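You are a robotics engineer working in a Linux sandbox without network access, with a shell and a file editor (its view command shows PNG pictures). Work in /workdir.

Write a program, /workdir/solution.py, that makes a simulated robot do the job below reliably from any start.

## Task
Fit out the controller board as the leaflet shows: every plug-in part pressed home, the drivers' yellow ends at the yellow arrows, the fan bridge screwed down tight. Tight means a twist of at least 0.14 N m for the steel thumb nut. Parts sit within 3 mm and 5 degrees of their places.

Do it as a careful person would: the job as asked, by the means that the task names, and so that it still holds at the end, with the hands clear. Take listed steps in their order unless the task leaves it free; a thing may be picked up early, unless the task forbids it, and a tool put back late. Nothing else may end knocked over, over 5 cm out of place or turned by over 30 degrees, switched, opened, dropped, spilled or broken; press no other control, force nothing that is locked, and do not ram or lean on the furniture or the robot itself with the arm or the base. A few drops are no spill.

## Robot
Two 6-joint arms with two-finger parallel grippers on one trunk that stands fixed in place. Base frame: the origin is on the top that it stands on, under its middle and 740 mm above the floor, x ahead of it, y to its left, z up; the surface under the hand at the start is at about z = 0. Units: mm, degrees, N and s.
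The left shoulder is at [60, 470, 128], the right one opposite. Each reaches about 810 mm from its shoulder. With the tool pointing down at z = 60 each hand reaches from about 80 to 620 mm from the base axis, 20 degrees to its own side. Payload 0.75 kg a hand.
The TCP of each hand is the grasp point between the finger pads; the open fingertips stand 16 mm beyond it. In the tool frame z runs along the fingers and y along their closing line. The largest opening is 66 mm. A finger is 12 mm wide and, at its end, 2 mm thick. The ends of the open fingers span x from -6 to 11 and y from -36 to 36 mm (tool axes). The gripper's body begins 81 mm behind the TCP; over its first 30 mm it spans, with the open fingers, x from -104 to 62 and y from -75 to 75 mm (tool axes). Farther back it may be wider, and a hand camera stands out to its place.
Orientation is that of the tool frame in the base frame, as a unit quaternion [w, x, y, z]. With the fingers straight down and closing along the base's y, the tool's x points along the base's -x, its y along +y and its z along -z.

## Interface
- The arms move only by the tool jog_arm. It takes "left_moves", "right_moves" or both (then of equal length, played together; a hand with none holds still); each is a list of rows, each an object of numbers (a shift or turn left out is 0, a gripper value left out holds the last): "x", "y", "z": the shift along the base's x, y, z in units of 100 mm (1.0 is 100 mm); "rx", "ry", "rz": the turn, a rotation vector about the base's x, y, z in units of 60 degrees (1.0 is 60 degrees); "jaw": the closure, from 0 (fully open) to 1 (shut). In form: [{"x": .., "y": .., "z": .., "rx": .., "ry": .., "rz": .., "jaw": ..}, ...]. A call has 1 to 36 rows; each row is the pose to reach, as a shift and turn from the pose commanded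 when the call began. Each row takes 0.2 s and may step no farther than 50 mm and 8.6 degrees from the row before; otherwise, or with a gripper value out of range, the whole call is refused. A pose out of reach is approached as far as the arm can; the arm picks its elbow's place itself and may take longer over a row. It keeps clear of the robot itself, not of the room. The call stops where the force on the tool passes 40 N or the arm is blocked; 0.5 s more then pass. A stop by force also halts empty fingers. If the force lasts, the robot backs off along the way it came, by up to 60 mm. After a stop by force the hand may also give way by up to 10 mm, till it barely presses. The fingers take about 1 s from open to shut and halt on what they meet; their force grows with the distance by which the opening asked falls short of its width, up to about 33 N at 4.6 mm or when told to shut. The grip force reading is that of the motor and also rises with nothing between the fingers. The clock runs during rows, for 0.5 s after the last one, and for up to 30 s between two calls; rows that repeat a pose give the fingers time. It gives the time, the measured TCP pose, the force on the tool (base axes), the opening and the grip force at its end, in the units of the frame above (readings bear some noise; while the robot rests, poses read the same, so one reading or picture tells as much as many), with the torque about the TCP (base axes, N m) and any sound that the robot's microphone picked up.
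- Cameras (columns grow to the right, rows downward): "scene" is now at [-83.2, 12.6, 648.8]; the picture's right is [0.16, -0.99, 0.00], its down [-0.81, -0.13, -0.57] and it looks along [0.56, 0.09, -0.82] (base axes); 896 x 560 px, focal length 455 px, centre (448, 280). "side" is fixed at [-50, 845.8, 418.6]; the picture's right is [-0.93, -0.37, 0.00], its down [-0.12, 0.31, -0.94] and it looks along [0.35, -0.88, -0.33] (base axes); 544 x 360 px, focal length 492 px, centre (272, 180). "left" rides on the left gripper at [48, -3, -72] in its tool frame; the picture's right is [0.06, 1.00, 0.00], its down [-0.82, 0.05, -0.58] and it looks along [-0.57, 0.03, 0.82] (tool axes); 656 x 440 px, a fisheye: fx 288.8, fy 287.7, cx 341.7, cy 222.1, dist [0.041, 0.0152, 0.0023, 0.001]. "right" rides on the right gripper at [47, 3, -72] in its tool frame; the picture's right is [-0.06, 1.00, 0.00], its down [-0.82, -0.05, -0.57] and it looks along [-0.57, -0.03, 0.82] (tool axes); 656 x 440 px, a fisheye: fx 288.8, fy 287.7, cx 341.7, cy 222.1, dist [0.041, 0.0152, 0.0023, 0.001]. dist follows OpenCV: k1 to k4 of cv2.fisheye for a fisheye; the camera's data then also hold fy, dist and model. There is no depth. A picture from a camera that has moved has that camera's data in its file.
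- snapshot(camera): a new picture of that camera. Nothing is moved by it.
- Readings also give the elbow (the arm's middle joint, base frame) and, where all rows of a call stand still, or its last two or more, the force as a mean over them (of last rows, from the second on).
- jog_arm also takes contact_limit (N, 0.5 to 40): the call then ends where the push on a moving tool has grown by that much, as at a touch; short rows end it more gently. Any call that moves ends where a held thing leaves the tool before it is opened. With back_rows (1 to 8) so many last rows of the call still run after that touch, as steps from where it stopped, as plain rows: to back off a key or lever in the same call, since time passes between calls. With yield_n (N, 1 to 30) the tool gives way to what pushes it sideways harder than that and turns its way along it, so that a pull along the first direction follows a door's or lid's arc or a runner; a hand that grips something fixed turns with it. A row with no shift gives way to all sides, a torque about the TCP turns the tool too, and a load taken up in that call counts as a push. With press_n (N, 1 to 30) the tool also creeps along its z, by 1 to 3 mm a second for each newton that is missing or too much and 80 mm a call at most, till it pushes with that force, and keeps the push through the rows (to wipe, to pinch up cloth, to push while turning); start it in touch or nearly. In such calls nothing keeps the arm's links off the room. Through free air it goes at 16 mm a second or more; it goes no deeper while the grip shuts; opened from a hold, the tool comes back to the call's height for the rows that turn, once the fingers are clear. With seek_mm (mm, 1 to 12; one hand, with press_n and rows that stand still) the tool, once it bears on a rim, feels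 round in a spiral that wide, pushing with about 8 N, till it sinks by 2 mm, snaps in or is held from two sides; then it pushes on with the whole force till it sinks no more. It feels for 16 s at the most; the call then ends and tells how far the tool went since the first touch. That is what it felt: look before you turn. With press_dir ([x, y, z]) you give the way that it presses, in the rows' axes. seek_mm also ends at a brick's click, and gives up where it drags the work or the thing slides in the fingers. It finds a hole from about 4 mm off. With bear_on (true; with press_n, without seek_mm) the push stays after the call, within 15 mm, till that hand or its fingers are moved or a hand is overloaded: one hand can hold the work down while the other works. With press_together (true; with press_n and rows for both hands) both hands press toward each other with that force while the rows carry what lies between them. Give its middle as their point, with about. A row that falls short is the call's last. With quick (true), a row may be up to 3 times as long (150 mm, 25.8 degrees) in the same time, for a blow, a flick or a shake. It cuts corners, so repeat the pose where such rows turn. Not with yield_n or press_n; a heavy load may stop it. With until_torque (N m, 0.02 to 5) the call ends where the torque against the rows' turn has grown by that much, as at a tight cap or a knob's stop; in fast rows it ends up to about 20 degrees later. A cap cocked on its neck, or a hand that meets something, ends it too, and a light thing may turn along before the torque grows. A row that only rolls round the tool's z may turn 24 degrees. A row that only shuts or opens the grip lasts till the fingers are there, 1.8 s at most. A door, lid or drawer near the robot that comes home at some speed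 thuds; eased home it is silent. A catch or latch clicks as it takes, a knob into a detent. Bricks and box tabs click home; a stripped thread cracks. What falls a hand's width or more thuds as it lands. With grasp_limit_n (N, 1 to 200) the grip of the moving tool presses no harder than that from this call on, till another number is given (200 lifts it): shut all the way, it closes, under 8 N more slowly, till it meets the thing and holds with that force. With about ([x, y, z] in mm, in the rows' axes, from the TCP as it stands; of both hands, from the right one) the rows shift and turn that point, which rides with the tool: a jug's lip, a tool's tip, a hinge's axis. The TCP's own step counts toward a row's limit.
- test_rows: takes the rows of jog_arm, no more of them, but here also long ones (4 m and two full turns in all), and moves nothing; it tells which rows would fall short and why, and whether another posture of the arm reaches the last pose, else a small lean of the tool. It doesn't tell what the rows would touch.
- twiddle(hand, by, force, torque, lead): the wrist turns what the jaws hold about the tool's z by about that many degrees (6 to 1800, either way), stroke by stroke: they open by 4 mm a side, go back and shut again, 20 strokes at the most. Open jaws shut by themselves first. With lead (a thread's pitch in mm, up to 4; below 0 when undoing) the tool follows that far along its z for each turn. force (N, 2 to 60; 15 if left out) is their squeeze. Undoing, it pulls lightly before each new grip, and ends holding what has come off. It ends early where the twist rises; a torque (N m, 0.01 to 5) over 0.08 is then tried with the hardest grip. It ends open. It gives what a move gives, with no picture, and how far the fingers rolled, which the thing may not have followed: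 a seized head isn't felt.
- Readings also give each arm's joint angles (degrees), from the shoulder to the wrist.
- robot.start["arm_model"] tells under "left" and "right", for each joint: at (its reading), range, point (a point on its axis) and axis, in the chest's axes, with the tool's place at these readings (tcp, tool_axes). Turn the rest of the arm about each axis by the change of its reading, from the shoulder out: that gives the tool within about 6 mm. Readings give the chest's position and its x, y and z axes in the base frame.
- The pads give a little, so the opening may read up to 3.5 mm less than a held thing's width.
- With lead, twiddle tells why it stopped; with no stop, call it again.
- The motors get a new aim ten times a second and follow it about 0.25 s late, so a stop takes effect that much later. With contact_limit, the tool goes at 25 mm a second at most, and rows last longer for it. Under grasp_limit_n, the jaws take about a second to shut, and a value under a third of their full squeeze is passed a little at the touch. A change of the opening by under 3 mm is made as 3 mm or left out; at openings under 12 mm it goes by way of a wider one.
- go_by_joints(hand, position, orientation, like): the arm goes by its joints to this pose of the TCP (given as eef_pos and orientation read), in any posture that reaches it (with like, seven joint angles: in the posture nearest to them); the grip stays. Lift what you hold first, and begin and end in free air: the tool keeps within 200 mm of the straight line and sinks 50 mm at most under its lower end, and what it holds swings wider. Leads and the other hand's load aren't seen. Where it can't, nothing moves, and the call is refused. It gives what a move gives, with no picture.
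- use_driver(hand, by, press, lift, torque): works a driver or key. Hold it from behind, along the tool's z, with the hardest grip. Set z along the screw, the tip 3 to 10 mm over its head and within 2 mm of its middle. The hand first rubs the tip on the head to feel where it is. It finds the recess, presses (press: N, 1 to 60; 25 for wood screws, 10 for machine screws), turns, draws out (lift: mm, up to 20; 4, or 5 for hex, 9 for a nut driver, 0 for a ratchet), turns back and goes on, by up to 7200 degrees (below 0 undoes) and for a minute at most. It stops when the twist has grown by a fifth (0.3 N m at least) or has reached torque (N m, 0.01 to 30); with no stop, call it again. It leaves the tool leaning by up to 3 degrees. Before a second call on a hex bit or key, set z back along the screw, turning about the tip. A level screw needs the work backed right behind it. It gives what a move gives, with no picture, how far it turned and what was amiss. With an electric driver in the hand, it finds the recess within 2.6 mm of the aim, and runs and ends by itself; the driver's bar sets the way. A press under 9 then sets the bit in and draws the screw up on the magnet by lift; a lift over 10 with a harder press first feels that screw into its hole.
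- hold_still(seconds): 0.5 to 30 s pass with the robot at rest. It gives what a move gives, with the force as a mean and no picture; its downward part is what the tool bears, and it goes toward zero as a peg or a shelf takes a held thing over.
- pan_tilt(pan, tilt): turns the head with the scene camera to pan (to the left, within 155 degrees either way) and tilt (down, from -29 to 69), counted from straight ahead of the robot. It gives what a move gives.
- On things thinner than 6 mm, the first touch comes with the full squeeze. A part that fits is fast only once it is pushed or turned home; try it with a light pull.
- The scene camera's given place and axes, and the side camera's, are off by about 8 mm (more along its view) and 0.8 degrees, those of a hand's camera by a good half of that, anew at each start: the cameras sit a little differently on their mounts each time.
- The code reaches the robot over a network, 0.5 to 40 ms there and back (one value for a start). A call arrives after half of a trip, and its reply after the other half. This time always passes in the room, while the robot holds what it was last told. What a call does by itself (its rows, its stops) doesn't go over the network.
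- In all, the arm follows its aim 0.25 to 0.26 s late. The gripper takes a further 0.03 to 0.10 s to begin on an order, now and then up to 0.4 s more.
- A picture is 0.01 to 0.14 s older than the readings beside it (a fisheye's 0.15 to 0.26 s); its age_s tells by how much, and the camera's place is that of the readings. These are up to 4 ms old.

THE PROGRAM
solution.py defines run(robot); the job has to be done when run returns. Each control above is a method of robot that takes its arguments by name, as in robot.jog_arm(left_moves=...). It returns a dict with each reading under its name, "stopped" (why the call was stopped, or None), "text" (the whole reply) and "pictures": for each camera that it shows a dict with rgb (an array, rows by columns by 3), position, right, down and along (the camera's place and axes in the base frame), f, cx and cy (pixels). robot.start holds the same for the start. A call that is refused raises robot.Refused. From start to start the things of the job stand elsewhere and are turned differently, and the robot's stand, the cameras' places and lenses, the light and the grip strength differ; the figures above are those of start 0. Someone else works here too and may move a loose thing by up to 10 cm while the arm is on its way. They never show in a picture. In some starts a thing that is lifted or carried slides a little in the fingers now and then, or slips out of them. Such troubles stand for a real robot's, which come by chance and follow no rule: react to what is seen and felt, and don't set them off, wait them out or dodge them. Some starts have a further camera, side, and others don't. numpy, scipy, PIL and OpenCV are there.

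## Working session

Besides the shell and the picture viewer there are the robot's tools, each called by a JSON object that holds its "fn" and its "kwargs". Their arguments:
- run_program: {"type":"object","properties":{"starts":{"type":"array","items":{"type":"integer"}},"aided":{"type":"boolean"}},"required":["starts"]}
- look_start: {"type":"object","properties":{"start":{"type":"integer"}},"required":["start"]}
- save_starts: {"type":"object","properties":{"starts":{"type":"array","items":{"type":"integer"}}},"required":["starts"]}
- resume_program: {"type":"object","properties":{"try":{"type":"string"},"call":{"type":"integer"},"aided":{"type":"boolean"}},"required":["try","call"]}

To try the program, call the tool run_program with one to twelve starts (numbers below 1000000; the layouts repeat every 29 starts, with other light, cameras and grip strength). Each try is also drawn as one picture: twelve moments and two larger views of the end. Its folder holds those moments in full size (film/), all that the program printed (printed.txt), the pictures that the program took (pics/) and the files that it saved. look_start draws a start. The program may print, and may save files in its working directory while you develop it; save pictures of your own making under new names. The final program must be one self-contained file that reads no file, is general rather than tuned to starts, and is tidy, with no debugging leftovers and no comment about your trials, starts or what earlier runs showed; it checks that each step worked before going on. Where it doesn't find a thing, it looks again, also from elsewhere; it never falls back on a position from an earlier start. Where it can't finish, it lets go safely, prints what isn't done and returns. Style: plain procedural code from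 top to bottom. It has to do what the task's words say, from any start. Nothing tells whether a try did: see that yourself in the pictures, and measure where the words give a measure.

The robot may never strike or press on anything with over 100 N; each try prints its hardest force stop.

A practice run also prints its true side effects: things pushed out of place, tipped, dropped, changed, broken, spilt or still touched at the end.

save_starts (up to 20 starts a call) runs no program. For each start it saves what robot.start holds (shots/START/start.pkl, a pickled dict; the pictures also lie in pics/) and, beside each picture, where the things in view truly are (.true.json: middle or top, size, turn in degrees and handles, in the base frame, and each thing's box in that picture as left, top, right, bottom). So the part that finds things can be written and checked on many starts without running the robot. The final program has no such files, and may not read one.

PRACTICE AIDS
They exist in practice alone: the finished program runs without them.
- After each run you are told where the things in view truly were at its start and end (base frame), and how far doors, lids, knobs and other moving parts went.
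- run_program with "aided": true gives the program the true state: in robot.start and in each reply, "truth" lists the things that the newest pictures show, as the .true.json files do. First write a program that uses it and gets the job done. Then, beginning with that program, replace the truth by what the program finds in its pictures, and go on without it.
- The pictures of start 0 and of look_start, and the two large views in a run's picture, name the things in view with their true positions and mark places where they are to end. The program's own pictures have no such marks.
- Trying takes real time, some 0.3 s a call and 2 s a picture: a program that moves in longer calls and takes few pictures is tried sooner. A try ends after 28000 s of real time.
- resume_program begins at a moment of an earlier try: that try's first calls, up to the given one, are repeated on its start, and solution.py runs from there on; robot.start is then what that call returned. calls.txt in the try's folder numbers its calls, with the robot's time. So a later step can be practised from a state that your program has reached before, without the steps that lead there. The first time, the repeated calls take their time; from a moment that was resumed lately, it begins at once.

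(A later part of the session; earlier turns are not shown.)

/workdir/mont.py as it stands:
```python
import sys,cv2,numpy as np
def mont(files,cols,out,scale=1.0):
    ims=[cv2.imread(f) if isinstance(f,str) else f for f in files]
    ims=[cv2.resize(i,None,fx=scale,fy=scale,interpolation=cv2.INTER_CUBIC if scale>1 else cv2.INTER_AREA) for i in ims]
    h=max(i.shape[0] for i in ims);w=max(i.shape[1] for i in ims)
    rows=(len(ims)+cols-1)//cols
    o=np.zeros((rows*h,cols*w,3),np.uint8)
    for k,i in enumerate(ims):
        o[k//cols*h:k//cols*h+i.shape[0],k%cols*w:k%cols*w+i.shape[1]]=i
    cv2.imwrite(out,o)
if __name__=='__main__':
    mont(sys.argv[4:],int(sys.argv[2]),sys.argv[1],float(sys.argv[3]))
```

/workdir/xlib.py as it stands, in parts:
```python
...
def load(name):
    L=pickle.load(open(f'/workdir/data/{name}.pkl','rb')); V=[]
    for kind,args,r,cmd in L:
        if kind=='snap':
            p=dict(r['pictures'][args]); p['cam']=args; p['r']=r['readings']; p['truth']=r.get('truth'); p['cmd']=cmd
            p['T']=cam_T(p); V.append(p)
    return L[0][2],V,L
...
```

```bash
cd /workdir; cat src/f_search.py dev.py
```

```text
# ---------------------------------------------------------------- telling paints apart

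LEVELS = 32


def paint_table():
    """For each paint, how likely each colour is under any shade and sheen; the last row is for unknown things."""
    random = np.random.default_rng(1)
    count, rows = 60000, []
    for colour, shiny in [*zip(PAINT_COLOURS, SHINY), (np.full(3, 190.0), True)]:
        light = (colour / 255) ** 2.2 * np.exp(random.normal(-0.25, 1.0 if shiny else 0.55, (count, 1)))
        light *= np.exp(random.normal(0, 0.3 if shiny else 0.1, (count, 3)))
        if shiny:
            mirrored = PAINT_COLOURS[random.integers(len(PAINTS) if len(rows) == len(PAINTS) else 1, size=count)]
            light *= np.where(random.random((count, 1)) < 0.3, 2 * (mirrored / 255) ** 2.2, 1)
        light *= np.where(random.random((count, 1)) < 0.25, random.uniform(0.1, 0.7, (count, 1)), 1)
        light += np.where(random.random((count, 1)) < 0.12, random.exponential(0.1, (count, 1)), random.exponential(0.005, (count, 1)))
        colours = 255 * light ** (1 / 2.2) + random.normal(0, 2.5, (count, 3))
        counts = np.bincount(colour_cells(colours), minlength=LEVELS ** 3).reshape((LEVELS,) * 3)
        rows.append(gaussian_filter(counts / count, 0.6, mode="reflect").ravel() + 2e-7)
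    return np.array(rows, np.float32)


def colour_cells(colours):
    levels = (np.sqrt(np.clip(colours, 0, 244) / 245) * LEVELS).astype(int)
    return (levels[..., 0] * LEVELS + levels[..., 1]) * LEVELS + levels[..., 2]


PAINT_TABLE = paint_table()


def background_odds(cells, paints):
    """How likely each pixel's colour is if it shows what is known to be there, allowing for small errors of place."""
    odds = 0.15 * PAINT_TABLE[-1][cells]
    for paint in np.unique(paints):
        share = np.minimum(2 * blur((paints == paint).astype(np.float32), 1.5), 1)
        odds += 0.85 * share * PAINT_TABLE[paint][cells]
    return odds


def paint_evidence(cells, background, paint):
    return np.log(np.clip(PAINT_TABLE[paint, cells] / background, 0.08, 12))


# ---------------------------------------------------------------- finding how a part lies

PATCH, PATCH_CELL, SAMPLES, BEARINGS = 128, 0.55, 72, 8


def sphere_points(count):
    heights = 1 - (2 * np.arange(count) + 1) / count
    angles = np.arange(count) * np.pi * (3 - np.sqrt(5))
    return np.c_[np.sqrt(1 - heights ** 2)[:, None] * np.c_[np.cos(angles), np.sin(angles)], heights]


ASPECT_DIRECTIONS = sphere_points(260)


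@functools.cache
def aspects(kind):
    """For each direction to look from: evenly spread points of the faces and of the edges that are seen."""
    shape, random, rows = SHAPES[kind], np.random.default_rng(2), []
    steps = np.linspace(-shape.radius, shape.radius, 44)
    flat = np.stack(np.meshgrid(steps, steps), -1).reshape(-1, 2)
    edges = shape.edges
    planes = shape.seen.planes[edges.solids[:, None], edges.faces]
    for direction in ASPECT_DIRECTIONS:
        eye = shape.middle + 150 * direction
        rays = unit(shape.middle + flat @ frame(direction, X + 0.3 * Y)[:, :2].T - eye)
        ranges, solids, _ = cast(shape.seen, eye, rays)
        hit = np.nonzero(solids >= 0)[0]
        faces = hit[np.linspace(0, len(hit) - 1, SAMPLES).astype(int)]
        facing = (planes[..., :3] @ eye > planes[..., 3]).sum(1)
        clear = cast(shape.seen, eye, unit(edges.points - eye))[0] > norm(edges.points - eye, axis=1) - 0.5
        weights = edges.lengths * norm(np.cross(edges.tangents, direction), axis=1) * clear
        weights *= np.where(edges.rounded, facing == 1, facing > 0) * np.where(facing == 1, 1, 0.6) * shape.boldness
        chosen = np.searchsorted(np.cumsum(weights), (np.arange(SAMPLES) + random.random()) / SAMPLES * weights.sum())
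        rows.append((eye + rays[faces] * ranges[faces, None], shape.paints[solids[faces]], len(hit) * (steps[1] - steps[0]) ** 2,
                     edges.points[chosen], edges.tangents[chosen], weights.sum()))
    faces, paints, areas, points, tangents, lengths = (np.array(column) for column in zip(*rows))
    return Record(points=(np.concatenate([faces, points], 1) - shape.middle).astype(np.float32), paints=paints,
                  areas=areas, tangents=tangents.astype(np.float32), lengths=lengths)


def make_patch(view, centre, known):
    """A view redrawn as seen straight toward centre, with what known things lead one to expect in it."""
    eye = view.pose[:3, 3]
    depth = norm(centre - eye)
    axes = frame(centre - eye, view.pose[:3, 0])
    steps = (np.arange(PATCH) - (PATCH - 1) / 2) * PATCH_CELL
    rays = unit(np.stack([*np.meshgrid(steps, steps), np.full((PATCH, PATCH), depth)], -1)) @ axes.T
    pixels = pixels_of(view, eye + rays)
    colours = sample(view.smooth, pixels)
    hits = trace([*known, *view.fingers], eye, rays.reshape(-1, 3))
    paints = hits.paints.reshape(PATCH, PATCH)
    cells = colour_cells(colours)
    hidden = (paints == PAINT_NAMES.index("finger")) & (hits.ranges.reshape(PATCH, PATCH) < depth - 22)
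    usable = cv2.erode(((sample(view.valid, pixels) > 0.99) & ~hidden).astype(np.uint8), np.ones((5, 5))).astype(np.float32)
    tones = blur(np.sqrt(colours + 4), 0.8)
    slopes = np.stack([cv2.Sobel(tones, cv2.CV_32F, *order, scale=1 / 8) for order in ((1, 0), (0, 1))], -1)
    angles = np.arange(BEARINGS) * np.pi / BEARINGS
    strengths = norm(slopes @ np.array([-np.sin(angles), np.cos(angles)], np.float32), axis=2)
    strengths = np.maximum(strengths - 0.6 * np.roll(strengths, BEARINGS // 2, 2), 0)
    lines = strengths ** 2 / (strengths ** 2 + (0.8 * view.grain) ** 2)
    expected = cv2.dilate((cv2.morphologyEx(hits.paints.reshape(PATCH, PATCH).astype(np.uint8), cv2.MORPH_GRADIENT, np.ones((3, 3))) > 0).astype(np.uint8), np.ones((3, 3)))
    lines = (lines * (1 - 0.5 * expected[..., None]) - 0.25) * usable[..., None]
    return Record(view=view, eye=eye, axes=axes, depth=depth, rays=rays, cells=cells, usable=usable, lines=lines,
                  ranges=hits.ranges.reshape(PATCH, PATCH), background=background_odds(cells, paints), colours=colours)


def patch_maps(patch, kind, softness):
    """The evidence for each paint of a kind of part, and for edges of each bearing, blurred by softness."""
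    paints = np.zeros((len(PAINTS), PATCH, PATCH), np.float32)
    for paint in np.unique(SHAPES[kind].paints):
        paints[paint] = blur(paint_evidence(patch.cells, patch.background, paint) * patch.usable, 0.5 * softness)
    spread = cv2.dilate(patch.lines, cv2.getStructuringElement(cv2.MORPH_ELLIPSE, (2 * int(softness) + 1,) * 2))
    return paints.ravel(), np.moveaxis(blur(spread, 0.6 * softness), 2, 0).ravel()


def quick_scores(kind, patches, maps, turns, middles):
    table, total = aspects(kind), 0
    for patch, (paints, lines) in zip(patches, maps):
        aspect = (np.einsum("hij,hi->hj", turns, patch.eye - middles) @ ASPECT_DIRECTIONS.T).argmax(1)
        into = (turns.transpose(0, 2, 1) @ patch.axes).astype(np.float32)
        points = table.points[aspect] @ into + ((middles - patch.eye) @ patch.axes).astype(np.float32)[:, None]
        spots = points[..., :2] * (np.float32(patch.depth / PATCH_CELL) / points[..., 2:]) + np.float32(PATCH / 2)
        spots = np.clip(spots, 0, PATCH - 1).astype(np.int32)
        spots = spots[..., 1] * PATCH + spots[..., 0]
        seen = points[..., 2] < patch.ranges.ravel()[spots] + 4
        tangents = table.tangents[aspect] @ into[:, :, :2]
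        bearings = np.rint(np.arctan2(tangents[..., 1], tangents[..., 0]) * (BEARINGS / np.pi)).astype(np.int32) % BEARINGS
        faces = paints[table.paints[aspect] * PATCH ** 2 + spots[:, :SAMPLES]] * seen[:, :SAMPLES]
        edges = lines[bearings * PATCH ** 2 + spots[:, SAMPLES:]] * seen[:, SAMPLES:]
        nearness = (patch.depth / points[:, 0, 2]) ** 2
        total = total + nearness * (faces.mean(1) * table.areas[aspect] + 4 * edges.mean(1) * table.lengths[aspect])
    return total / len(patches)


def lowest_points(kind, turns, middles):
    shape = SHAPES[kind]
    return (turns[:, 2] @ (shape.corners - shape.middle).T).min(1) + middles[:, 2]


def likely_poses(kind, patches, centre):
    """The few poses of a part near centre that agree best with the patches, by a search over all its turns."""
    random = np.random.default_rng(3)
    flats = np.array([frame(up, np.roll(up, 1)).T for up in (X, -X, Y, -Y, Z, -Z)])
    yaws = Rotation.from_rotvec(np.outer(np.arange(24) * np.pi / 12, Z)).as_matrix()
    turns = np.r_[(yaws[:, None] @ flats).reshape(-1, 3, 3), Rotation.random(500, random).as_matrix()]
    middles = np.tile(centre, (len(turns), 1))
    for keep, brood, shake, twist, softness in ((644, 4, 3.0, 0.05, 3), (200, 8, 2.2, 0.14, 3), (100, 12, 1.3, 0.12, 2),
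                                                (50, 20, 0.9, 0.09, 2), (25, 30, 0.5, 0.06, 1), (14, 40, 0.3, 0.035, 1)):
        maps = [patch_maps(patch, kind, softness) for patch in patches]
        steps = random.normal(size=(keep, brood, 6)) * np.repeat([shake, twist], 3)
        steps[:, 0] = 0
        turns = Rotation.from_rotvec(steps[..., 3:].reshape(-1, 3)).as_matrix() @ np.repeat(turns[:keep], brood, 0)
        middles = (middles[:keep, None] + steps[..., :3]).reshape(-1, 3)
        middles[:, 2] -= np.minimum(lowest_points(kind, turns, middles), 0)
        scores = quick_scores(kind, patches, maps, turns, middles).reshape(keep, brood)
        best = np.arange(keep) * brood + scores.argmax(1)
        best = best[np.argsort(-scores.max(1))]
        turns, middles = turns[best], middles[best]
        repeats = np.tril(likeness(kind, turns, turns) > np.cos(1.5 * twist + 0.1), -1).any(1)
        order = np.argsort(repeats, kind="stable")
        turns, middles = turns[order], middles[order]
    return [pose(turn, middle - turn @ SHAPES[kind].middle) for turn, middle in zip(turns[:6], middles)]


def likeness(kind, first, second):
    """The cosine of the angle between turns, where turns that a part's symmetry makes alike count as the same."""
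    axes = np.einsum("aik,bik->abk", first, second)
    if kind == "nut":
        return axes[..., 2]
    sideways = axes[..., 0] + axes[..., 1]
    return (axes[..., 2] + (sideways if kind == "driver" or kind in PLUG_WIDTHS else np.abs(sideways)) - 1) / 2


def refine(thing, views, known, reaches=(3, 2, 1.5, 1.2), looseness=(3, 0.15)):
    """Moves a thing till its edges meet those in the views. Returns the share of its edges that were met."""
    first, prior = thing.pose, np.repeat(looseness, 3) ** -2.0
    for number, reach in enumerate(reaches):
        if number % 2 == 0:
            seen = [visible_edges(view, thing, known) for view in views]
        matrix, pull = np.diag(prior), prior * step_between(thing.pose, first)
        met = total = 0
        for view, edges in zip(views, seen):
            if len(edges.index):
                misses, weights, moves = edge_terms(view, thing.pose, edges, reach)
                weights = weights * thing.shape.boldness[edges.index]
                met += np.sum(weights * tapered(misses, 1.5))
                total += np.sum(np.minimum(edges.spans, 6) / 6 * thing.shape.boldness[edges.index])
                weighted = moves.T * weights * tapered(misses, 1.2 * reach) / 0.5 ** 2
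                matrix, pull = matrix + weighted @ moves, pull + weighted @ misses
        thing.pose = nudged(thing.pose, np.linalg.solve(matrix, pull))
    thing.certainty = matrix
    return met / max(total, 1)


def exact_score(thing, patches):
    """The evidence of the colours for a thing, in mm2 a view, from drawing it into the patches."""
    total = 0
    for patch in patches:
        hits = trace([thing], patch.eye, patch.rays.reshape(-1, 3))
        own = (hits.things == 0) & (hits.ranges < patch.ranges.ravel() + 1)
        evidence = paint_evidence(patch.cells.ravel()[own], patch.background.ravel()[own], hits.paints[own])
        total += evidence @ patch.usable.ravel()[own] * PATCH_CELL ** 2
    return total / len(patches)


def fit_part(kind, centre, views, known):
    """The part of this kind near centre as the views show it, with a score for how well it agrees."""
    patches = [make_patch(view, centre, known) for view in views]
    found = []
    for place in likely_poses(kind, patches, centre):
        thing = Record(kind=kind, shape=SHAPES[kind], pose=place)
        thing.met = refine(thing, views, known)
        thing.colour = exact_score(thing, patches)
        thing.score = thing.colour + 500 * (thing.met - 0.3)
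        found.append(thing)
    return sorted(found, key=lambda thing: -thing.score)
import os,sys,glob,pickle,time
os.environ['OPENBLAS_NUM_THREADS']='1'
for _f in sorted(glob.glob('/workdir/src/*.py')): exec(compile(open(_f).read(),_f,'exec'))
from mont import mont
np.set_printoptions(precision=2,suppress=True,linewidth=200)
def bgr(a): return np.ascontiguousarray(np.clip(a,0,255).astype(np.uint8)[...,::-1])
def ortho(v,x0,x1,y0,y1,z,s,T=np.eye(4),img=None):
    A,B=np.meshgrid(x0+(np.arange(int((x1-x0)*s))+.5)/s,y1-(np.arange(int((y1-y0)*s))+.5)/s)
    uv=pixels_of(v,carry(T,np.stack([A,B,np.full_like(A,z)],-1))).astype(np.float32)
    return cv2.remap(v.image if img is None else img,uv,None,cv2.INTER_CUBIC)
def old_views(name):
    L=pickle.load(open(f'/workdir/data/{name}.pkl','rb')); V=[]
    for kind,h,r,cmd in L:
        if kind=='snap':
            p=r['pictures'][h]; R=r['readings']
            T=pose(Rotation.from_matrix(np.array([p['right'],p['down'],p['along']]).T).as_matrix(),p['position'])
            v=Record(image=p['rgb'].astype(np.float32),lens=Record(focal=np.array([p['f'],p.get('fy',p['f'])]),centre=np.array([p['cx'],p['cy']]),dist=p.get('dist')),pose=T.copy(),read=T,hand=h,aim=p.get('aim'),truth=r.get('truth'),cmd=cmd[h] if h in cmd else None)
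            if h in('left','right'):
                w,x,y,z=R[h+'_orientation']; v.tool=pose(Rotation.from_quat([x,y,z,w]).as_matrix(),R[h+'_eef_pos']); v.q=np.array(R[h+'_joint angles'])[[0,1,3,4,5,6]]; v.gap=R[h+'_finger_gap']
            V.append(v)
    return L[0][2],V
def prep(v,fingers=()):
    v.image=v.image.astype(np.float32); m=mat_mask(v.image)>0; v.image=v.image*(PAINT_COLOURS[0]/np.median(v.image[m],0)).astype(np.float32); v.smooth=blur(v.image,0.6); v.tones=np.sqrt(blur(v.image,0.5)+4)
    h,w=v.image.shape[:2]; yy,xx=np.mgrid[:h,:w]
    val=(np.hypot(xx-v.lens.centre[0],yy-v.lens.centre[1])<322)&(xx>3)&(yy>3)&(xx<w-4)&(yy<h-4)
    v.fingers=list(fingers); v.grain=0.35
    if not fingers:
        f=cv2.morphologyEx((blur(v.image,1).max(2)<75).astype(np.uint8),cv2.MORPH_OPEN,np.ones((9,9)))
        n,lab=cv2.connectedComponents(f); keep=np.unique(lab[380:]); f=np.isin(lab,keep[keep>0]).astype(np.uint8); f[:135]=0
        val&=cv2.dilate(f,np.ones((15,15)))==0
    v.valid=val.astype(np.float32); return v
def overlay(v,things,others=(),centre=None,half=60,scale=4,gain=1.3,draw=True):
    if centre is None: c=np.array([328,220]); box=(0,0,656,440)
    else:
        c=pixels_of(v,np.array(centre,float)); box=(int(c[0]-half),int(c[1]-half),2*half,2*half)
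    M=np.array([[scale,0,-scale*box[0]+(scale-1)/2],[0,scale,-scale*box[1]+(scale-1)/2]],float)
    im=bgr(cv2.warpAffine(v.image*gain,M,(int(box[2]*scale),int(box[3]*scale)),flags=cv2.INTER_CUBIC))
    for t in things if draw else []:
        e=visible_edges(v,t,[o for o in [*things,*others] if o is not t]); E=t.shape.edges
        d=E.tangents[e.index]*E.lengths[e.index,None]*0.3
        A=pixels_of(v,carry(t.pose,e.points-d))@M[:,:2].T+M[:,2]; B=pixels_of(v,carry(t.pose,e.points+d))@M[:,:2].T+M[:,2]
        for a,b in zip(A,B): cv2.line(im,tuple((a*16).astype(int)),tuple((b*16).astype(int)),(255,0,255),1,cv2.LINE_AA,4)
    return im
def fit_dims(build,P,insts,spacing=3,sched=(4,3,2,2,1.5,1.5,1.2),fixed=(),cam=True,sig=2.0,pose_sig=None,quiet=False):
    "insts: Records with pose, views, others; fits dims P, poses, and (cam) each view's pose against its grid information"
    names=[k for k in P if k not in fixed]; P=dict(P); P0=dict(P)
    for reach in sched:
        sh=make_shape(build(Record(**P)),spacing); D=[]
        for k in names:
            Q=dict(P);Q[k]+=0.05; pl=planes_of([s for s in build(Record(**Q)) if s.role!='hull']).planes.astype(float)
            E=sh.edges; a=pl[E.solids[:,None],E.faces]; b=sh.seen.planes[E.solids[:,None],E.faces].astype(float)
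            g=lambda p:p[...,3]-np.einsum('nfk,nk->nf',p[...,:3],E.points)
            A=np.concatenate([b[...,:3],E.tangents[:,None]],1)
            D.append(np.linalg.solve(A,np.c_[(g(a)-g(b))/0.05,np.zeros(len(A))][...,None])[...,0])
        D=np.array(D).reshape(len(names),len(sh.edges.points),3); n=len(names); N=n+6*len(insts)
        H=np.zeros((N,N)); g=np.zeros(N); st=[]; back=[]
        H[:n,:n]+=np.eye(n)/sig**2; g[:n]+=np.array([P0[k]-P[k] for k in names])/sig**2
        for i,t in enumerate(insts):
            t.shape=sh; sl=slice(n+6*i,n+6*i+6)
            if not hasattr(t,'pose0'): t.pose0=t.pose.copy()
            ps=np.array(getattr(t,'sig',pose_sig if pose_sig is not None else [10,10,10,.3,.3,.3]),float)
            H[sl,sl]+=np.diag(1/ps**2); g[sl]+=step_between(t.pose,t.pose0)/ps**2
            for v in t.views:
                e=visible_edges(v,t,t.others)
                if len(e.index)<5: continue
                m,w,J=edge_terms(v,t.pose,e,reach); w=w*tapered(m,reach*1.1)/0.5**2
                A=np.zeros((len(m),N)); A[:,sl]=J; A[:,:n]=np.einsum('pnk,nk->np',D[:,e.index]@t.pose[:3,:3].T,J[:,:3])
                H+=A.T@(A*w[:,None]); g+=A.T@(w*m); st.append(np.c_[m,w])
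                if cam:
                    if not hasattr(v,'pose0'): v.pose0=v.pose.copy()
                    C=-np.c_[J[:,:3],J[:,3:]+np.cross(t.pose[:3,3]-v.pose[:3,3],J[:,:3])]
                    Hc=C.T@(C*w[:,None])+v.H; gc=C.T@(w*m)+v.H@step_between(v.pose,v.pose0); B=A.T@(C*w[:,None])
                    H-=B@np.linalg.solve(Hc,B.T); g-=B@np.linalg.solve(Hc,gc); back.append((v,Hc,gc,B))
        x=np.linalg.solve(H,g)
        for k,d in zip(names,x): P[k]+=d
        for i,t in enumerate(insts): t.pose=nudged(t.pose,x[n+6*i:n+6*i+6])
        for v,Hc,gc,B in back: v.pose=nudged(v.pose,np.linalg.solve(Hc,gc-B.T@x))
    st=np.concatenate(st); sd=np.sqrt(np.diag(inverse(H)))
    if not quiet:
        print('n',len(st),'rms %.2f'%np.sqrt(np.average(st[:,0]**2,weights=st[:,1])),'within.7: %.2f'%np.mean((np.abs(st[:,0])<.7)&(st[:,1]>0.1)))
        print(', '.join('%s=%.2f'%(k,P[k])+('(%.1f)'%s if s>0.08 else '') for k,s in zip(names,sd)))
    sh=make_shape(build(Record(**P)),spacing)
    for t in insts: t.shape=sh
    return P

KIND={'stepper driver':'driver','grey relay':'relay','steel thumb nut':'nut','green terminal plug':'green plug','orange terminal plug':'orange plug','black terminal plug':'black plug','red fuse':'red fuse','blue fuse':'blue fuse','memory stick':'memory stick'}
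```

{"fn": "run_program", "kwargs": {"starts": [1], "aided": true}}

```text
start 1: the program ran to its end; ended at 102 s after 62 calls; force stops 1, the hardest at 40 N; side effects: none; picture: runs/010_start1/film.png
truly, at the start (base frame, mm): fan bridge middle [422.0, 173.0, 23.0], turned 85.0 degrees; stepper driver middle [316.0, 340.0, 14.0], turned -158.0 degrees; stepper driver middle [97.0, 223.0, 12.0], turned 127.0 degrees; stepper driver middle [395.0, 363.0, 12.0], turned -7.0 degrees; stepper driver middle [344.0, 292.0, 12.0], turned -91.0 degrees; red fuse middle [423.0, 31.0, 3.0], turned -165.0 degrees; blue fuse middle [164.0, 169.0, 3.0], turned 81.0 degrees; grey relay middle [408.0, -65.0, 8.0], turned -76.0 degrees; memory stick middle [268.0, -34.0, 28.0], turned -90.0 degrees; green terminal plug middle [312.0, 56.0, 6.0], turned -74.0 degrees; orange terminal plug middle [244.0, 20.0, 12.0], turned -7.0 degrees; black terminal plug middle [368.0, 23.0, 11.0], turned -94.0 degrees; steel thumb nut middle [476.0, 336.0, 7.0], turned -36.0 degrees; steel thumb nut middle [277.0, 300.0, 13.0], turned 25.0 degrees; red scrap tray middle [295.0, 472.0, 12.0], turned -90.0 degrees; driver holder middle [290.0, 348.0, 6.0], turned -90.0 degrees
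truly, at the end (base frame, mm): fan bridge middle [422.0, 173.0, 23.0], turned 85.0 degrees; stepper driver middle [316.0, 340.0, 14.0], turned -158.0 degrees; stepper driver middle [97.0, 223.0, 12.0], turned 127.0 degrees; stepper driver middle [395.0, 363.0, 12.0], turned -7.0 degrees; stepper driver middle [344.0, 292.0, 12.0], turned -91.0 degrees; red fuse middle [423.0, 31.0, 3.0], turned -165.0 degrees; blue fuse middle [164.0, 169.0, 3.0], turned 81.0 degrees; grey relay middle [408.0, -65.0, 8.0], turned -76.0 degrees; memory stick middle [268.0, -34.0, 28.0], turned -90.0 degrees; green terminal plug middle [312.0, 56.0, 6.0], turned -74.0 degrees; orange terminal plug middle [244.0, 20.0, 12.0], turned -7.0 degrees; black terminal plug middle [368.0, 23.0, 11.0], turned -94.0 degrees; steel thumb nut middle [476.0, 336.0, 7.0], turned -36.0 degrees; steel thumb nut middle [277.0, 300.0, 13.0], turned 25.0 degrees; driver holder middle [290.0, 348.0, 6.0], turned -90.0 degrees; plug holder middle [290.0, -8.0, 8.0], turned -90.0 degrees
ad pan, tilt: [0.0, 68.8]
stopped in row 14 (left hand): the force on the tool changed by as much as was asked; the commanded pose now lies on the row's line, as far along as the tool got
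hold t 86.6 tip [164.11 187.65   0.58] F [1.9, -3.2, 1.5] gap 0.0 g 20.1 cmd-read [  0.85  -1.41 -25.29] stop None
up20 t 87.8 tip [161.13 194.11  12.65] F [0.1, -0.9, -3.3] gap 0.0 g 20.0 cmd-read [  3.35  -7.41 -17.59] stop None
up40 t 88.9 tip [161.01 194.33  33.34] F [0.2, -0.1, -3.0] gap 0.0 g 19.4 cmd-read [  3.25  -7.51 -18.29] stop None
gbj t 89.7 tip [157.29 180.38  44.39] F [0.0, -0.4, -2.2] gap 0.0 g 19.4 cmd-read [ 2.3 -7.7 12.6] stop None
t: 89.7
left_eef_pos: [167.7, 187.7, 57.4]
left_orientation: [-0.007, 0.0, 1.0, 0.024]
left_contact_force: [0.0, -0.4, -2.2]
left_torque: [0.16, 0.02, -0.01]
left_finger_gap: 0.0
left_gripper_force: 19.4
left_joint angles: [69.2, 1.0, 0.0, 123.5, -0.2, 58.3, 69.3]
left_elbow: [83.1, 409.1, 427.0]
ri
dz20 t 90.8 tip [157.78 178.04  64.8 ] F [0.0, 0.6, -3.7] gap 0.0 g 19.5 cmd-read [ 1.7 -5.4 12.3] stop None
dz-10 t 91.9 tip [160.03 173.11  48.56] F [-1.4, -0.8, 3.0] gap 0.0 g 19.1 cmd-read [ 0.  -1.  -1.2] stop None
dz20 t 93.0 tip [157.77 177.54  65.61] F [0.2, 0.1, -3.1] gap 0.0 g 19.3 cmd-read [ 1.7 -4.9 11.5] stop None
dz-10 t 94.1 tip [160.15 172.57  48.28] F [0.8, -1.3, 3.1] gap 0.0 g 19.9 cmd-read [-0.1 -0.5 -0.9] stop None
near t 95.8 tip [166.2  185.01   0.5 ] F [0.3, -0.1, 2.8] gap 0.0 g 0.0 cmd-read [ 0.46 -4.79  3.04] stop stopped in row 6 (left hand): the force on the tool passed its limit at 40 N (the readings are from after the stop); the commanded pose is now the measured one
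press t 98.7 tip [165.93 184.54   0.53] F [-2.6, 4.5, 3.6] gap 0.0 g 0.0 cmd-read [ 0.76 -4.39  3.04] stop None
t: 98.7
left_eef_pos: [175.6, 191.7, 13.9]
left_orientation: [0.006, 0.003, 0.999, 0.033]
left_contact_force: [-2.6, 4.5, 3.6]
left_mean force: [-2.42, 4.76, 11.93]
left_torque: [-0.11, -0.02, 0.02]
left_finger_gap: 0.0
left_gripper_force: 0.0
left_joint angles: [68.7, 6.7, 0.0, 126.6, -2.5, 50.0, 70.0]
left_elbow: [93.9, 381.9, 418.9]
right_eef_pos: [395.6, -470.3, 204.6]
right_orientation: [-0.0
hold t 99.8 tip [165.93 184.54   0.53] F [-2.2, 4.7, 3.8] gap 0.0 g 0.2 cmd-read [ 0.76 -4.39  3.04] stop None
up20 t 100.9 tip [165.02 188.06  11.04] F [-1.0, 0.4, -4.3] gap 0.0 g 0.0 cmd-read [ 1.26 -7.49 12.34] stop None
up40 t 102.0 tip [165.1  187.08  30.75] F [0.8, -0.7, -4.5] gap 0.0 g 0.1 cmd-read [ 0.96 -6.39 12.64] stop None
```

```bash
cd /workdir; grep -v '^[a-z_ ]*: ' runs/010_start1/printed.txt | head -70
```

```text
[  8.82 -88.33  83.21  -0.06  95.48   8.7 ] [[-175.    175.  ]
 [-182.8    -8.8 ]
 [  -9.16  166.84]
 [-175.04  174.96]
 [-105.15  125.85]
 [-174.99  175.01]]
cal left True (np.int64(217), 225) fix [-0.01  0.03 -0.01] [-0.01  0.    0.  ] t 2.6
cal left True (np.int64(221), 227) fix [-0.06 -0.06  0.12] [ 0.    0.04 -0.14] t 6.7
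cal left True (np.int64(210), 220) fix [-0.25  0.2  -0.36] [-0.01  0.01  0.04] t 10.2
cal left True (np.int64(176), 183) fix [-0.13  0.21 -0.12] [-0.07  0.21  0.18] t 16.2
cal left True (np.int64(155), 160) fix [ 0.25  0.08 -0.27] [ 0.16 -0.14 -0.07] t 19.6
cal left True (np.int64(185), 195) fix [-0.34 -0.4  -0.15] [-0.11  0.07  0.02] t 23.9
errors [-0.43 -0.18  0.11  2.04 -2.16 -0.79 -0.12  0.03] [-5.44  2.22  0.77] [-0.1   1.76  2.6 ] grip [-0.46  0.46 -0.98  0.23 -0.19  0.21]
m0 dq [ 0.29  0.12  0.78 -0.54  0.08  0.54] side [-1  1  1  0 -1 -1] err [-2.89  4.69 -4.14  1.08  0.1  -0.04]
m1 dq [ 0.71  0.09  0.2  -0.67  0.37  0.83] side [ 1 -1 -1  1  1 -1] err [-3.24  1.28 -1.43  0.87 -0.18 -0.21]
m2 dq [ 0.1   0.15 -0.09 -0.66  0.27  0.32] side [-1 -1 -1  0 -1 -1] err [ 1.    1.31 -0.54  0.58 -0.32 -0.1 ]
m3 dq [ 0.35  0.3   0.58 -0.32  0.48  0.69] side [1 1 1 1 1 1] err [-3.99  4.54 -4.32  1.32  0.44  0.17]
   fix [-0.49 -0.5  -0.21 -0.02  0.02 -0.12] (np.int64(130), 137)
m4 dq [ 0.19  0.21 -0.01 -0.42  0.17  0.51] side [-1 -1 -1  1 -1 -1] err [-0.27  0.83 -1.26  0.51 -0.11  0.11]
m5 dq [ 0.36  0.43  0.18 -0.87  0.31  0.58] side [-1  1 -1 -1  1 -1] err [-0.93  2.74 -3.36  1.17 -0.18 -0.22]
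m6 dq [ 0.66  0.01  0.77 -0.6  -0.22  0.63] side [ 1 -1  1  1 -1 -1] err [-3.92  2.42 -3.51  0.74 -0.16 -0.34]
m7 dq [ 0.19  0.42  0.09 -0.36  0.5   0.49] side [-1  1 -1  1  1 -1] err [-1.56  2.56 -2.94  1.03  0.25  0.11]
   fix [ 0.28 -0.13 -0.09 -0.02  0.06 -0.02] (np.int64(111), 119)
m8 dq [ 0.24  0.18  0.06 -0.5  -0.1   0.72] side [-1 -1 -1  1 -1 -1] err [ 0.    0.2  -1.38  0.33 -0.3   0.23]
m9 dq [ 0.33  0.23 -0.02 -0.65  0.56  0.57] side [-1 -1  0  1  1 -1] err [-1.07  1.94 -1.29  0.94 -0.09 -0.08]
m10 dq [ 0.74  0.4   0.71 -0.51  0.03  0.8 ] side [ 1  1  1  1 -1 -1] err [-5.12  3.01 -5.51  1.2   0.19 -0.21]
m11 dq [ 0.24 -0.13  0.38 -0.32 -0.12  0.58] side [-1 -1 -1  1 -1 -1] err [-1.32  1.27 -0.9   0.25 -0.17  0.18]
   fix [ 0.11 -0.42 -0.   -0.09 -0.01  0.02] (np.int64(101), 106)
drift [-0.03 -0.03 -0.08  0.14  0.2  -0.05]
m0 dq [-0.    0.87  0.35  0.38 -0.12 -0.45] side [ 1  1  1 -1 -1  1] err [-2.43  1.48 -8.18  0.75  0.86 -0.31]
m1 dq [-0.32  0.61  0.28  0.28  0.08 -0.22] side [-1 -1 -1 -1  1 -1] err [-0.12  2.88 -5.94  0.68  0.73  0.19]
m2 dq [-0.06  0.53  0.16  0.29 -0.11 -0.05] side [ 1  1 -1 -1 -1  1] err [-1.08  0.69 -4.79  0.35  0.53  0.13]
m3 dq [-0.39  0.77  0.13  0.78  0.09 -0.37] side [-1 -1 -1  1  1  1] err [-0.86  1.73 -6.39  0.45  1.14  0.31]
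   fix [-0.02  0.27  0.06  0.03 -0.04  0.13] (np.int64(153), 163)
m4 dq [ 0.06  0.5   0.55  0.4  -0.41 -0.48] side [ 1 -1 -1 -1 -1 -1] err [-2.67  0.89 -6.45  0.36  0.64 -0.4 ]
m5 dq [-0.29  0.3   1.06  0.3   0.08 -0.12] side [-1  1  1 -1  1  1] err [-2.75  6.4  -7.17  1.08  1.    0.28]
m6 dq [-0.    0.29  0.44  0.56 -0.16 -0.49] side [ 1 -1 -1  1 -1 -1] err [-2.82  0.91 -4.33  0.22  0.74 -0.28]
m7 dq [ 0.07  0.46  0.29  0.37 -0.13 -0.19] side [ 1  1 -1 -1 -1  1] err [-2.45  0.56 -4.83  0.35  0.62 -0.12]
   fix [ 0.07 -0.81  0.27 -0.16 -0.16 -0.01] (np.int64(162), 164)
m8 dq [-0.23  0.45  0.79  0.63  0.07 -0.03] side [-1 -1  1 -1  1  1] err [-3.24  4.33 -7.02  0.82  1.17  0.44]
m9 dq [ 0.02  0.58  0.19  0.43 -0.22 -0.18] side [ 1 -1 -1 -1 -1  1] err [-1.94 -0.03 -5.27  0.26  0.62 -0.04]
m10 dq [-0.38  0.47  0.04  0.37  0.23 -0.39] side [-1 -1 -1 -1  1 -1] err [ 0.43  2.23 -3.68  0.45  0.69  0.13]
m11 dq [-0.1   0.57  0.47  0.37 -0.34 -0.32] side [ 1 -1 -1 -1 -1  1] err [-1.58  1.49 -6.49  0.41  0.66 -0.08]
   fix [ 0.29 -0.77  0.5  -0.13 -0.27 -0.08] (np.int64(162), 168)
drift [-0.09 -0.25  0.39  0.1  -0.02 -0.06]
hover t 81.6 tip [165.28 184.97  40.26] F [0.9, 0.0, -2.5] gap 0.0 g 19.9 cmd-read [ 1.4  -4.62  3.18] stop None
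touch t 85.5 tip [164.22 187.56   0.57] F [0.6, 0.4, 0.6] gap 0.0 g 19.6 cmd-read [  0.75  -1.31 -25.29] stop stopped in row 14 (left hand): the force on the tool changed by as much as was asked; the commanded pose now lies on the row's line, as far along as the tool got
left joints allow a turn about the tool's z of: [240.0, -100.0]
head pan, tilt: [0.0, 68.8]
stopped in row 14 (left hand): the force on the tool changed by as much as was asked; the commanded pose now lies on the row's line, as far along as the tool got
hold t 86.6 tip [164.11 187.65   0.58] F [1.9, -3.2, 1.5] gap 0.0 g 20.1 cmd-read [  0.85  -1.41 -25.29] stop None
up20 t 87.8 tip [161.13 194.11  12.65] F [0.1, -0.9, -3.3] gap 0.0 g 20.0 cmd-read [  3.35  -7.41 -17.59] stop None
up40 t 88.9 tip [161.01 194.33  33.34] F [0.2, -0.1, -3.0] gap 0.0 g 19.4 cmd-read [  3.25  -7.51 -18.29] stop None
gbj t 89.7 tip [157.29 180.38  44.39] F [0.0, -0.4, -2.2] gap 0.0 g 19.4 cmd-read [ 2.3 -7.7 12.6] stop None
ri
dz20 t 90.8 tip [157.78 178.04  64.8 ] F [0.0, 0.6, -3.7] gap 0.0 g 19.5 cmd-read [ 1.7 -5.4 12.3] stop None
dz-10 t 91.9 tip [160.03 173.11  48.56] F [-1.4, -0.8, 3.0] gap 0.0 g 19.1 cmd-read [ 0.  -1.  -1.2] stop None
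dz20 t 93.0 tip [157.77 177.54  65.61] F [0.2, 0.1, -3.1] gap 0.0 g 19.3 cmd-read [ 1.7 -4.9 11.5] stop None
dz-10 t 94.1 tip [160.15 172.57  48.28] F [0.8, -1.3, 3.1] gap 0.0 g 19.9 cmd-read [-0.1 -0.5 -0.9] stop None
near t 95.8 tip [166.2  185.01   0.5 ] F [0.3, -0.1, 2.8] gap 0.0 g 0.0 cmd-read [ 0.46 -4.79  3.04] stop stopped in row 6 (left hand): the force on the tool passed its limit at 40 N (the readings are from after the stop); the commanded pose is now the measured one
press t 98.7 tip [165.93 184.54   0.53] F [-2.6, 4.5, 3.6] gap 0.0 g 0.0 cmd-read [ 0.76 -4.39  3.04] stop None
hold t 99.8 tip [165.93 184.54   0.53] F [-2.2, 4.7, 3.8] gap 0.0 g 0.2 cmd-read [ 0.76 -4.39  3.04] stop None
up20 t 100.9 tip [165.02 188.06  11.04] F [-1.0, 0.4, -4.3] gap 0.0 g 0.0 cmd-read [ 1.26 -7.49 12.34] stop None
up40 t 102.0 tip [165.1  187.08  30.75] F [0.8, -0.7, -4.5] gap 0.0 g 0.1 cmd-read [ 0.96 -6.39 12.64] stop None
```

```bash
cd /workdir; cat > t10.py <<'E'
from dev import *
L=pickle.load(open('data/settle.pkl','rb'))
for j in range(6):
    print('joint',j)
    for g in (0,1):
        rows=[(want[j]-q0[j],q[j]-want[j],int(tag[1:])%2) for tag,want,q0,q,side,b,bd,t in L[12*g:12*g+12]]
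        rows.sort()
        print('  ',' '.join('%+.2f:%+.2f'%(m,e) for m,e,h in rows))
E
python t10.py; python - <<'E'
import pickle,numpy as np
T=pickle.load(open('/workdir/truth.pkl','rb'))
print(type(T)); 
for s in range(29):
    t=T[s]; t=t if isinstance(t,list) else list(t.values())
    print(s,[(round(o['centre'][0]),round(o['centre'][1]),round(o['centre'][2]),round(o.get('tilt',-1))) for o in t if o['name']=='stepper driver'])
E
```

```text
joint 0
   -1.48:+0.10 -1.31:+0.19 -1.18:+0.24 -0.76:+0.19 -0.29:+0.24 -0.25:+0.29 -0.24:+0.33 -0.07:+0.36 +0.05:+0.74 +0.06:+0.71 +0.07:+0.66 +0.60:+0.35
   -1.16:-0.29 -0.51:-0.32 -0.22:-0.39 -0.13:-0.23 -0.08:-0.38 +0.17:-0.10 +0.19:-0.00 +0.20:+0.02 +0.34:-0.06 +0.36:+0.07 +0.74:-0.00 +1.61:+0.06
joint 1
   -1.13:+0.21 -1.07:+0.01 -0.89:+0.18 -0.75:+0.15 -0.45:+0.09 -0.41:-0.13 -0.20:+0.23 +0.22:+0.40 +0.34:+0.42 +0.65:+0.30 +0.74:+0.43 +3.29:+0.12
   -1.29:+0.77 -0.92:+0.50 -0.80:+0.57 -0.74:+0.61 -0.70:+0.45 -0.66:+0.29 -0.56:+0.58 -0.48:+0.47 +0.05:+0.46 +0.09:+0.30 +0.18:+0.53 +1.35:+0.87
joint 2
   -1.83:+0.20 -1.08:+0.38 -0.82:+0.18 -0.72:+0.09 -0.48:+0.06 -0.16:-0.09 -0.03:-0.01 -0.01:-0.02 +0.31:+0.58 +0.42:+0.77 +0.47:+0.71 +4.80:+0.78
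   -1.83:+0.44 -1.12:+0.28 -0.64:+0.19 -0.33:+0.04 -0.16:+0.13 -0.10:+0.16 -0.10:+0.55 -0.07:+0.47 -0.02:+0.29 +0.04:+0.79 +0.52:+1.06 +4.21:+0.35
joint 3
   -0.29:-0.87 -0.02:-0.66 +0.01:-0.54 +0.24:-0.32 +0.43:-0.42 +0.50:-0.65 +0.51:-0.51 +0.65:-0.36 +0.74:-0.50 +1.00:-0.60 +1.23:-0.67 +1.59:-0.32
   -1.22:+0.29 -1.06:+0.40 -1.03:+0.37 -0.79:+0.30 -0.75:+0.37 -0.66:+0.43 -0.46:+0.28 -0.30:+0.63 -0.19:+0.38 -0.08:+0.37 +0.13:+0.56 +0.66:+0.78
joint 4
   -8.43:+0.08 -1.26:+0.27 -1.14:+0.17 -0.76:-0.10 -0.75:-0.22 -0.42:-0.12 -0.22:+0.03 +0.17:+0.56 +0.29:+0.50 +0.47:+0.48 +0.70:+0.31 +0.95:+0.37
   -7.17:-0.12 -0.78:-0.11 -0.32:-0.34 -0.32:-0.41 -0.26:-0.16 -0.24:-0.13 -0.23:-0.22 +0.33:+0.23 +0.42:+0.08 +0.69:+0.07 +0.80:+0.08 +1.06:+0.09
joint 5
   -1.02:+0.32 -1.00:+0.80 -0.96:+0.54 -0.87:+0.63 -0.84:+0.72 -0.81:+0.58 -0.67:+0.51 -0.65:+0.58 -0.53:+0.83 -0.31:+0.57 -0.30:+0.49 +0.59:+0.69
   -0.40:-0.22 -0.28:-0.39 -0.11:-0.48 -0.11:-0.49 +0.14:-0.19 +0.21:-0.05 +0.35:-0.03 +0.41:-0.18 +0.59:-0.37 +0.78:-0.32 +1.06:-0.12 +1.06:-0.45
<class 'dict'>
0 [(298, 346, 14, 96), (275, 280, 8, 96), (380, 398, 12, 96), (369, 265, 12, 180)]
1 [(316, 340, 14, 96), (97, 223, 12, 180), (395, 363, 12, 180), (344, 292, 12, 105)]
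2 [(240, 371, 18, 0), (239, 319, 18, 0), (290, 370, 18, 0), (333, 351, 10, 76)]
3 [(290, 374, 18, 0), (299, 289, 10, 104), (340, 374, 18, 0), (486, 304, 12, 180)]
4 [(300, 348, 14, 96), (247, 300, 14, 96), (381, 362, 12, 127), (419, 312, 12, 180)]
5 [(227, 372, 18, 0), (170, 298, 14, 96), (478, 347, 12, 180), (309, 315, 14, 96)]
6 [(202, 389, 13, 113), (165, 205, 12, 180), (356, 352, 14, 96), (374, 292, 11, 108)]
7 [(330, 365, 14, 96), (324, 296, 12, 180), (390, 373, 12, 74), (369, 268, 8, 96)]
8 [(288, 364, 18, 0), (218, 283, 8, 96), (338, 356, 18, 0), (373, 323, 12, 101)]
9 [(290, 374, 18, 0), (286, 287, 10, 77), (365, 353, 14, 96), (428, 303, 12, 180)]
10 [(250, 360, 14, 96), (258, 318, 14, 96), (340, 374, 18, 0), (361, 282, 8, 96)]
11 [(86, 278, 12, 180), (228, 304, 14, 96), (340, 374, 18, 0), (340, 322, 18, 0)]
12 [(296, 370, 18, 0), (242, 296, 14, 96), (346, 346, 14, 96), (332, 292, 14, 96)]
13 [(240, 380, 14, 96), (237, 307, 14, 96), (351, 374, 18, 0), (395, 320, 11, 115)]
14 [(242, 349, 8, 96), (215, 353, 12, 180), (363, 327, 14, 96), (379, 287, 11, 96)]
15 [(309, 363, 14, 96), (290, 322, 18, 0), (363, 394, 14, 96), (340, 322, 18, 0)]
16 [(297, 378, 18, 0), (95, 266, 12, 180), (347, 380, 18, 0), (348, 328, 18, 0)]
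17 [(271, 356, 14, 96), (210, 290, 11, 96), (340, 374, 18, 0), (340, 322, 18, 0)]
18 [(203, 348, 8, 96), (302, 326, 18, 0), (333, 348, 14, 96), (341, 293, 11, 96)]
19 [(214, 354, 12, 80), (268, 348, 14, 96), (353, 374, 18, 0), (335, 285, 10, 76)]
20 [(252, 385, 14, 96), (290, 322, 18, 0), (371, 384, 14, 96), (426, 330, 12, 180)]
21 [(290, 374, 18, 0), (287, 347, 14, 96), (452, 346, 12, 180), (342, 284, 8, 96)]
22 [(231, 393, 13, 96), (200, 303, 12, 123), (435, 281, 12, 180), (343, 290, 10, 112)]
23 [(289, 358, 18, 0), (295, 307, 18, 0), (441, 379, 12, 180), (391, 291, 11, 119)]
24 [(239, 335, 14, 96), (179, 255, 12, 180), (340, 374, 18, 0), (318, 282, 8, 96)]
25 [(316, 358, 14, 96), (242, 290, 11, 96), (434, 284, 12, 180), (404, 281, 12, 180)]
26 [(289, 333, 19, 0), (164, 281, 12, 180), (314, 412, 10, 93), (435, 264, 12, 180)]
27 [(226, 353, 14, 96), (268, 293, 12, 102), (340, 345, 14, 96), (436, 338, 12, 180)]
28 [(269, 382, 14, 96), (271, 322, 14, 96), (446, 320, 12, 180), (392, 292, 9, 103)]
```

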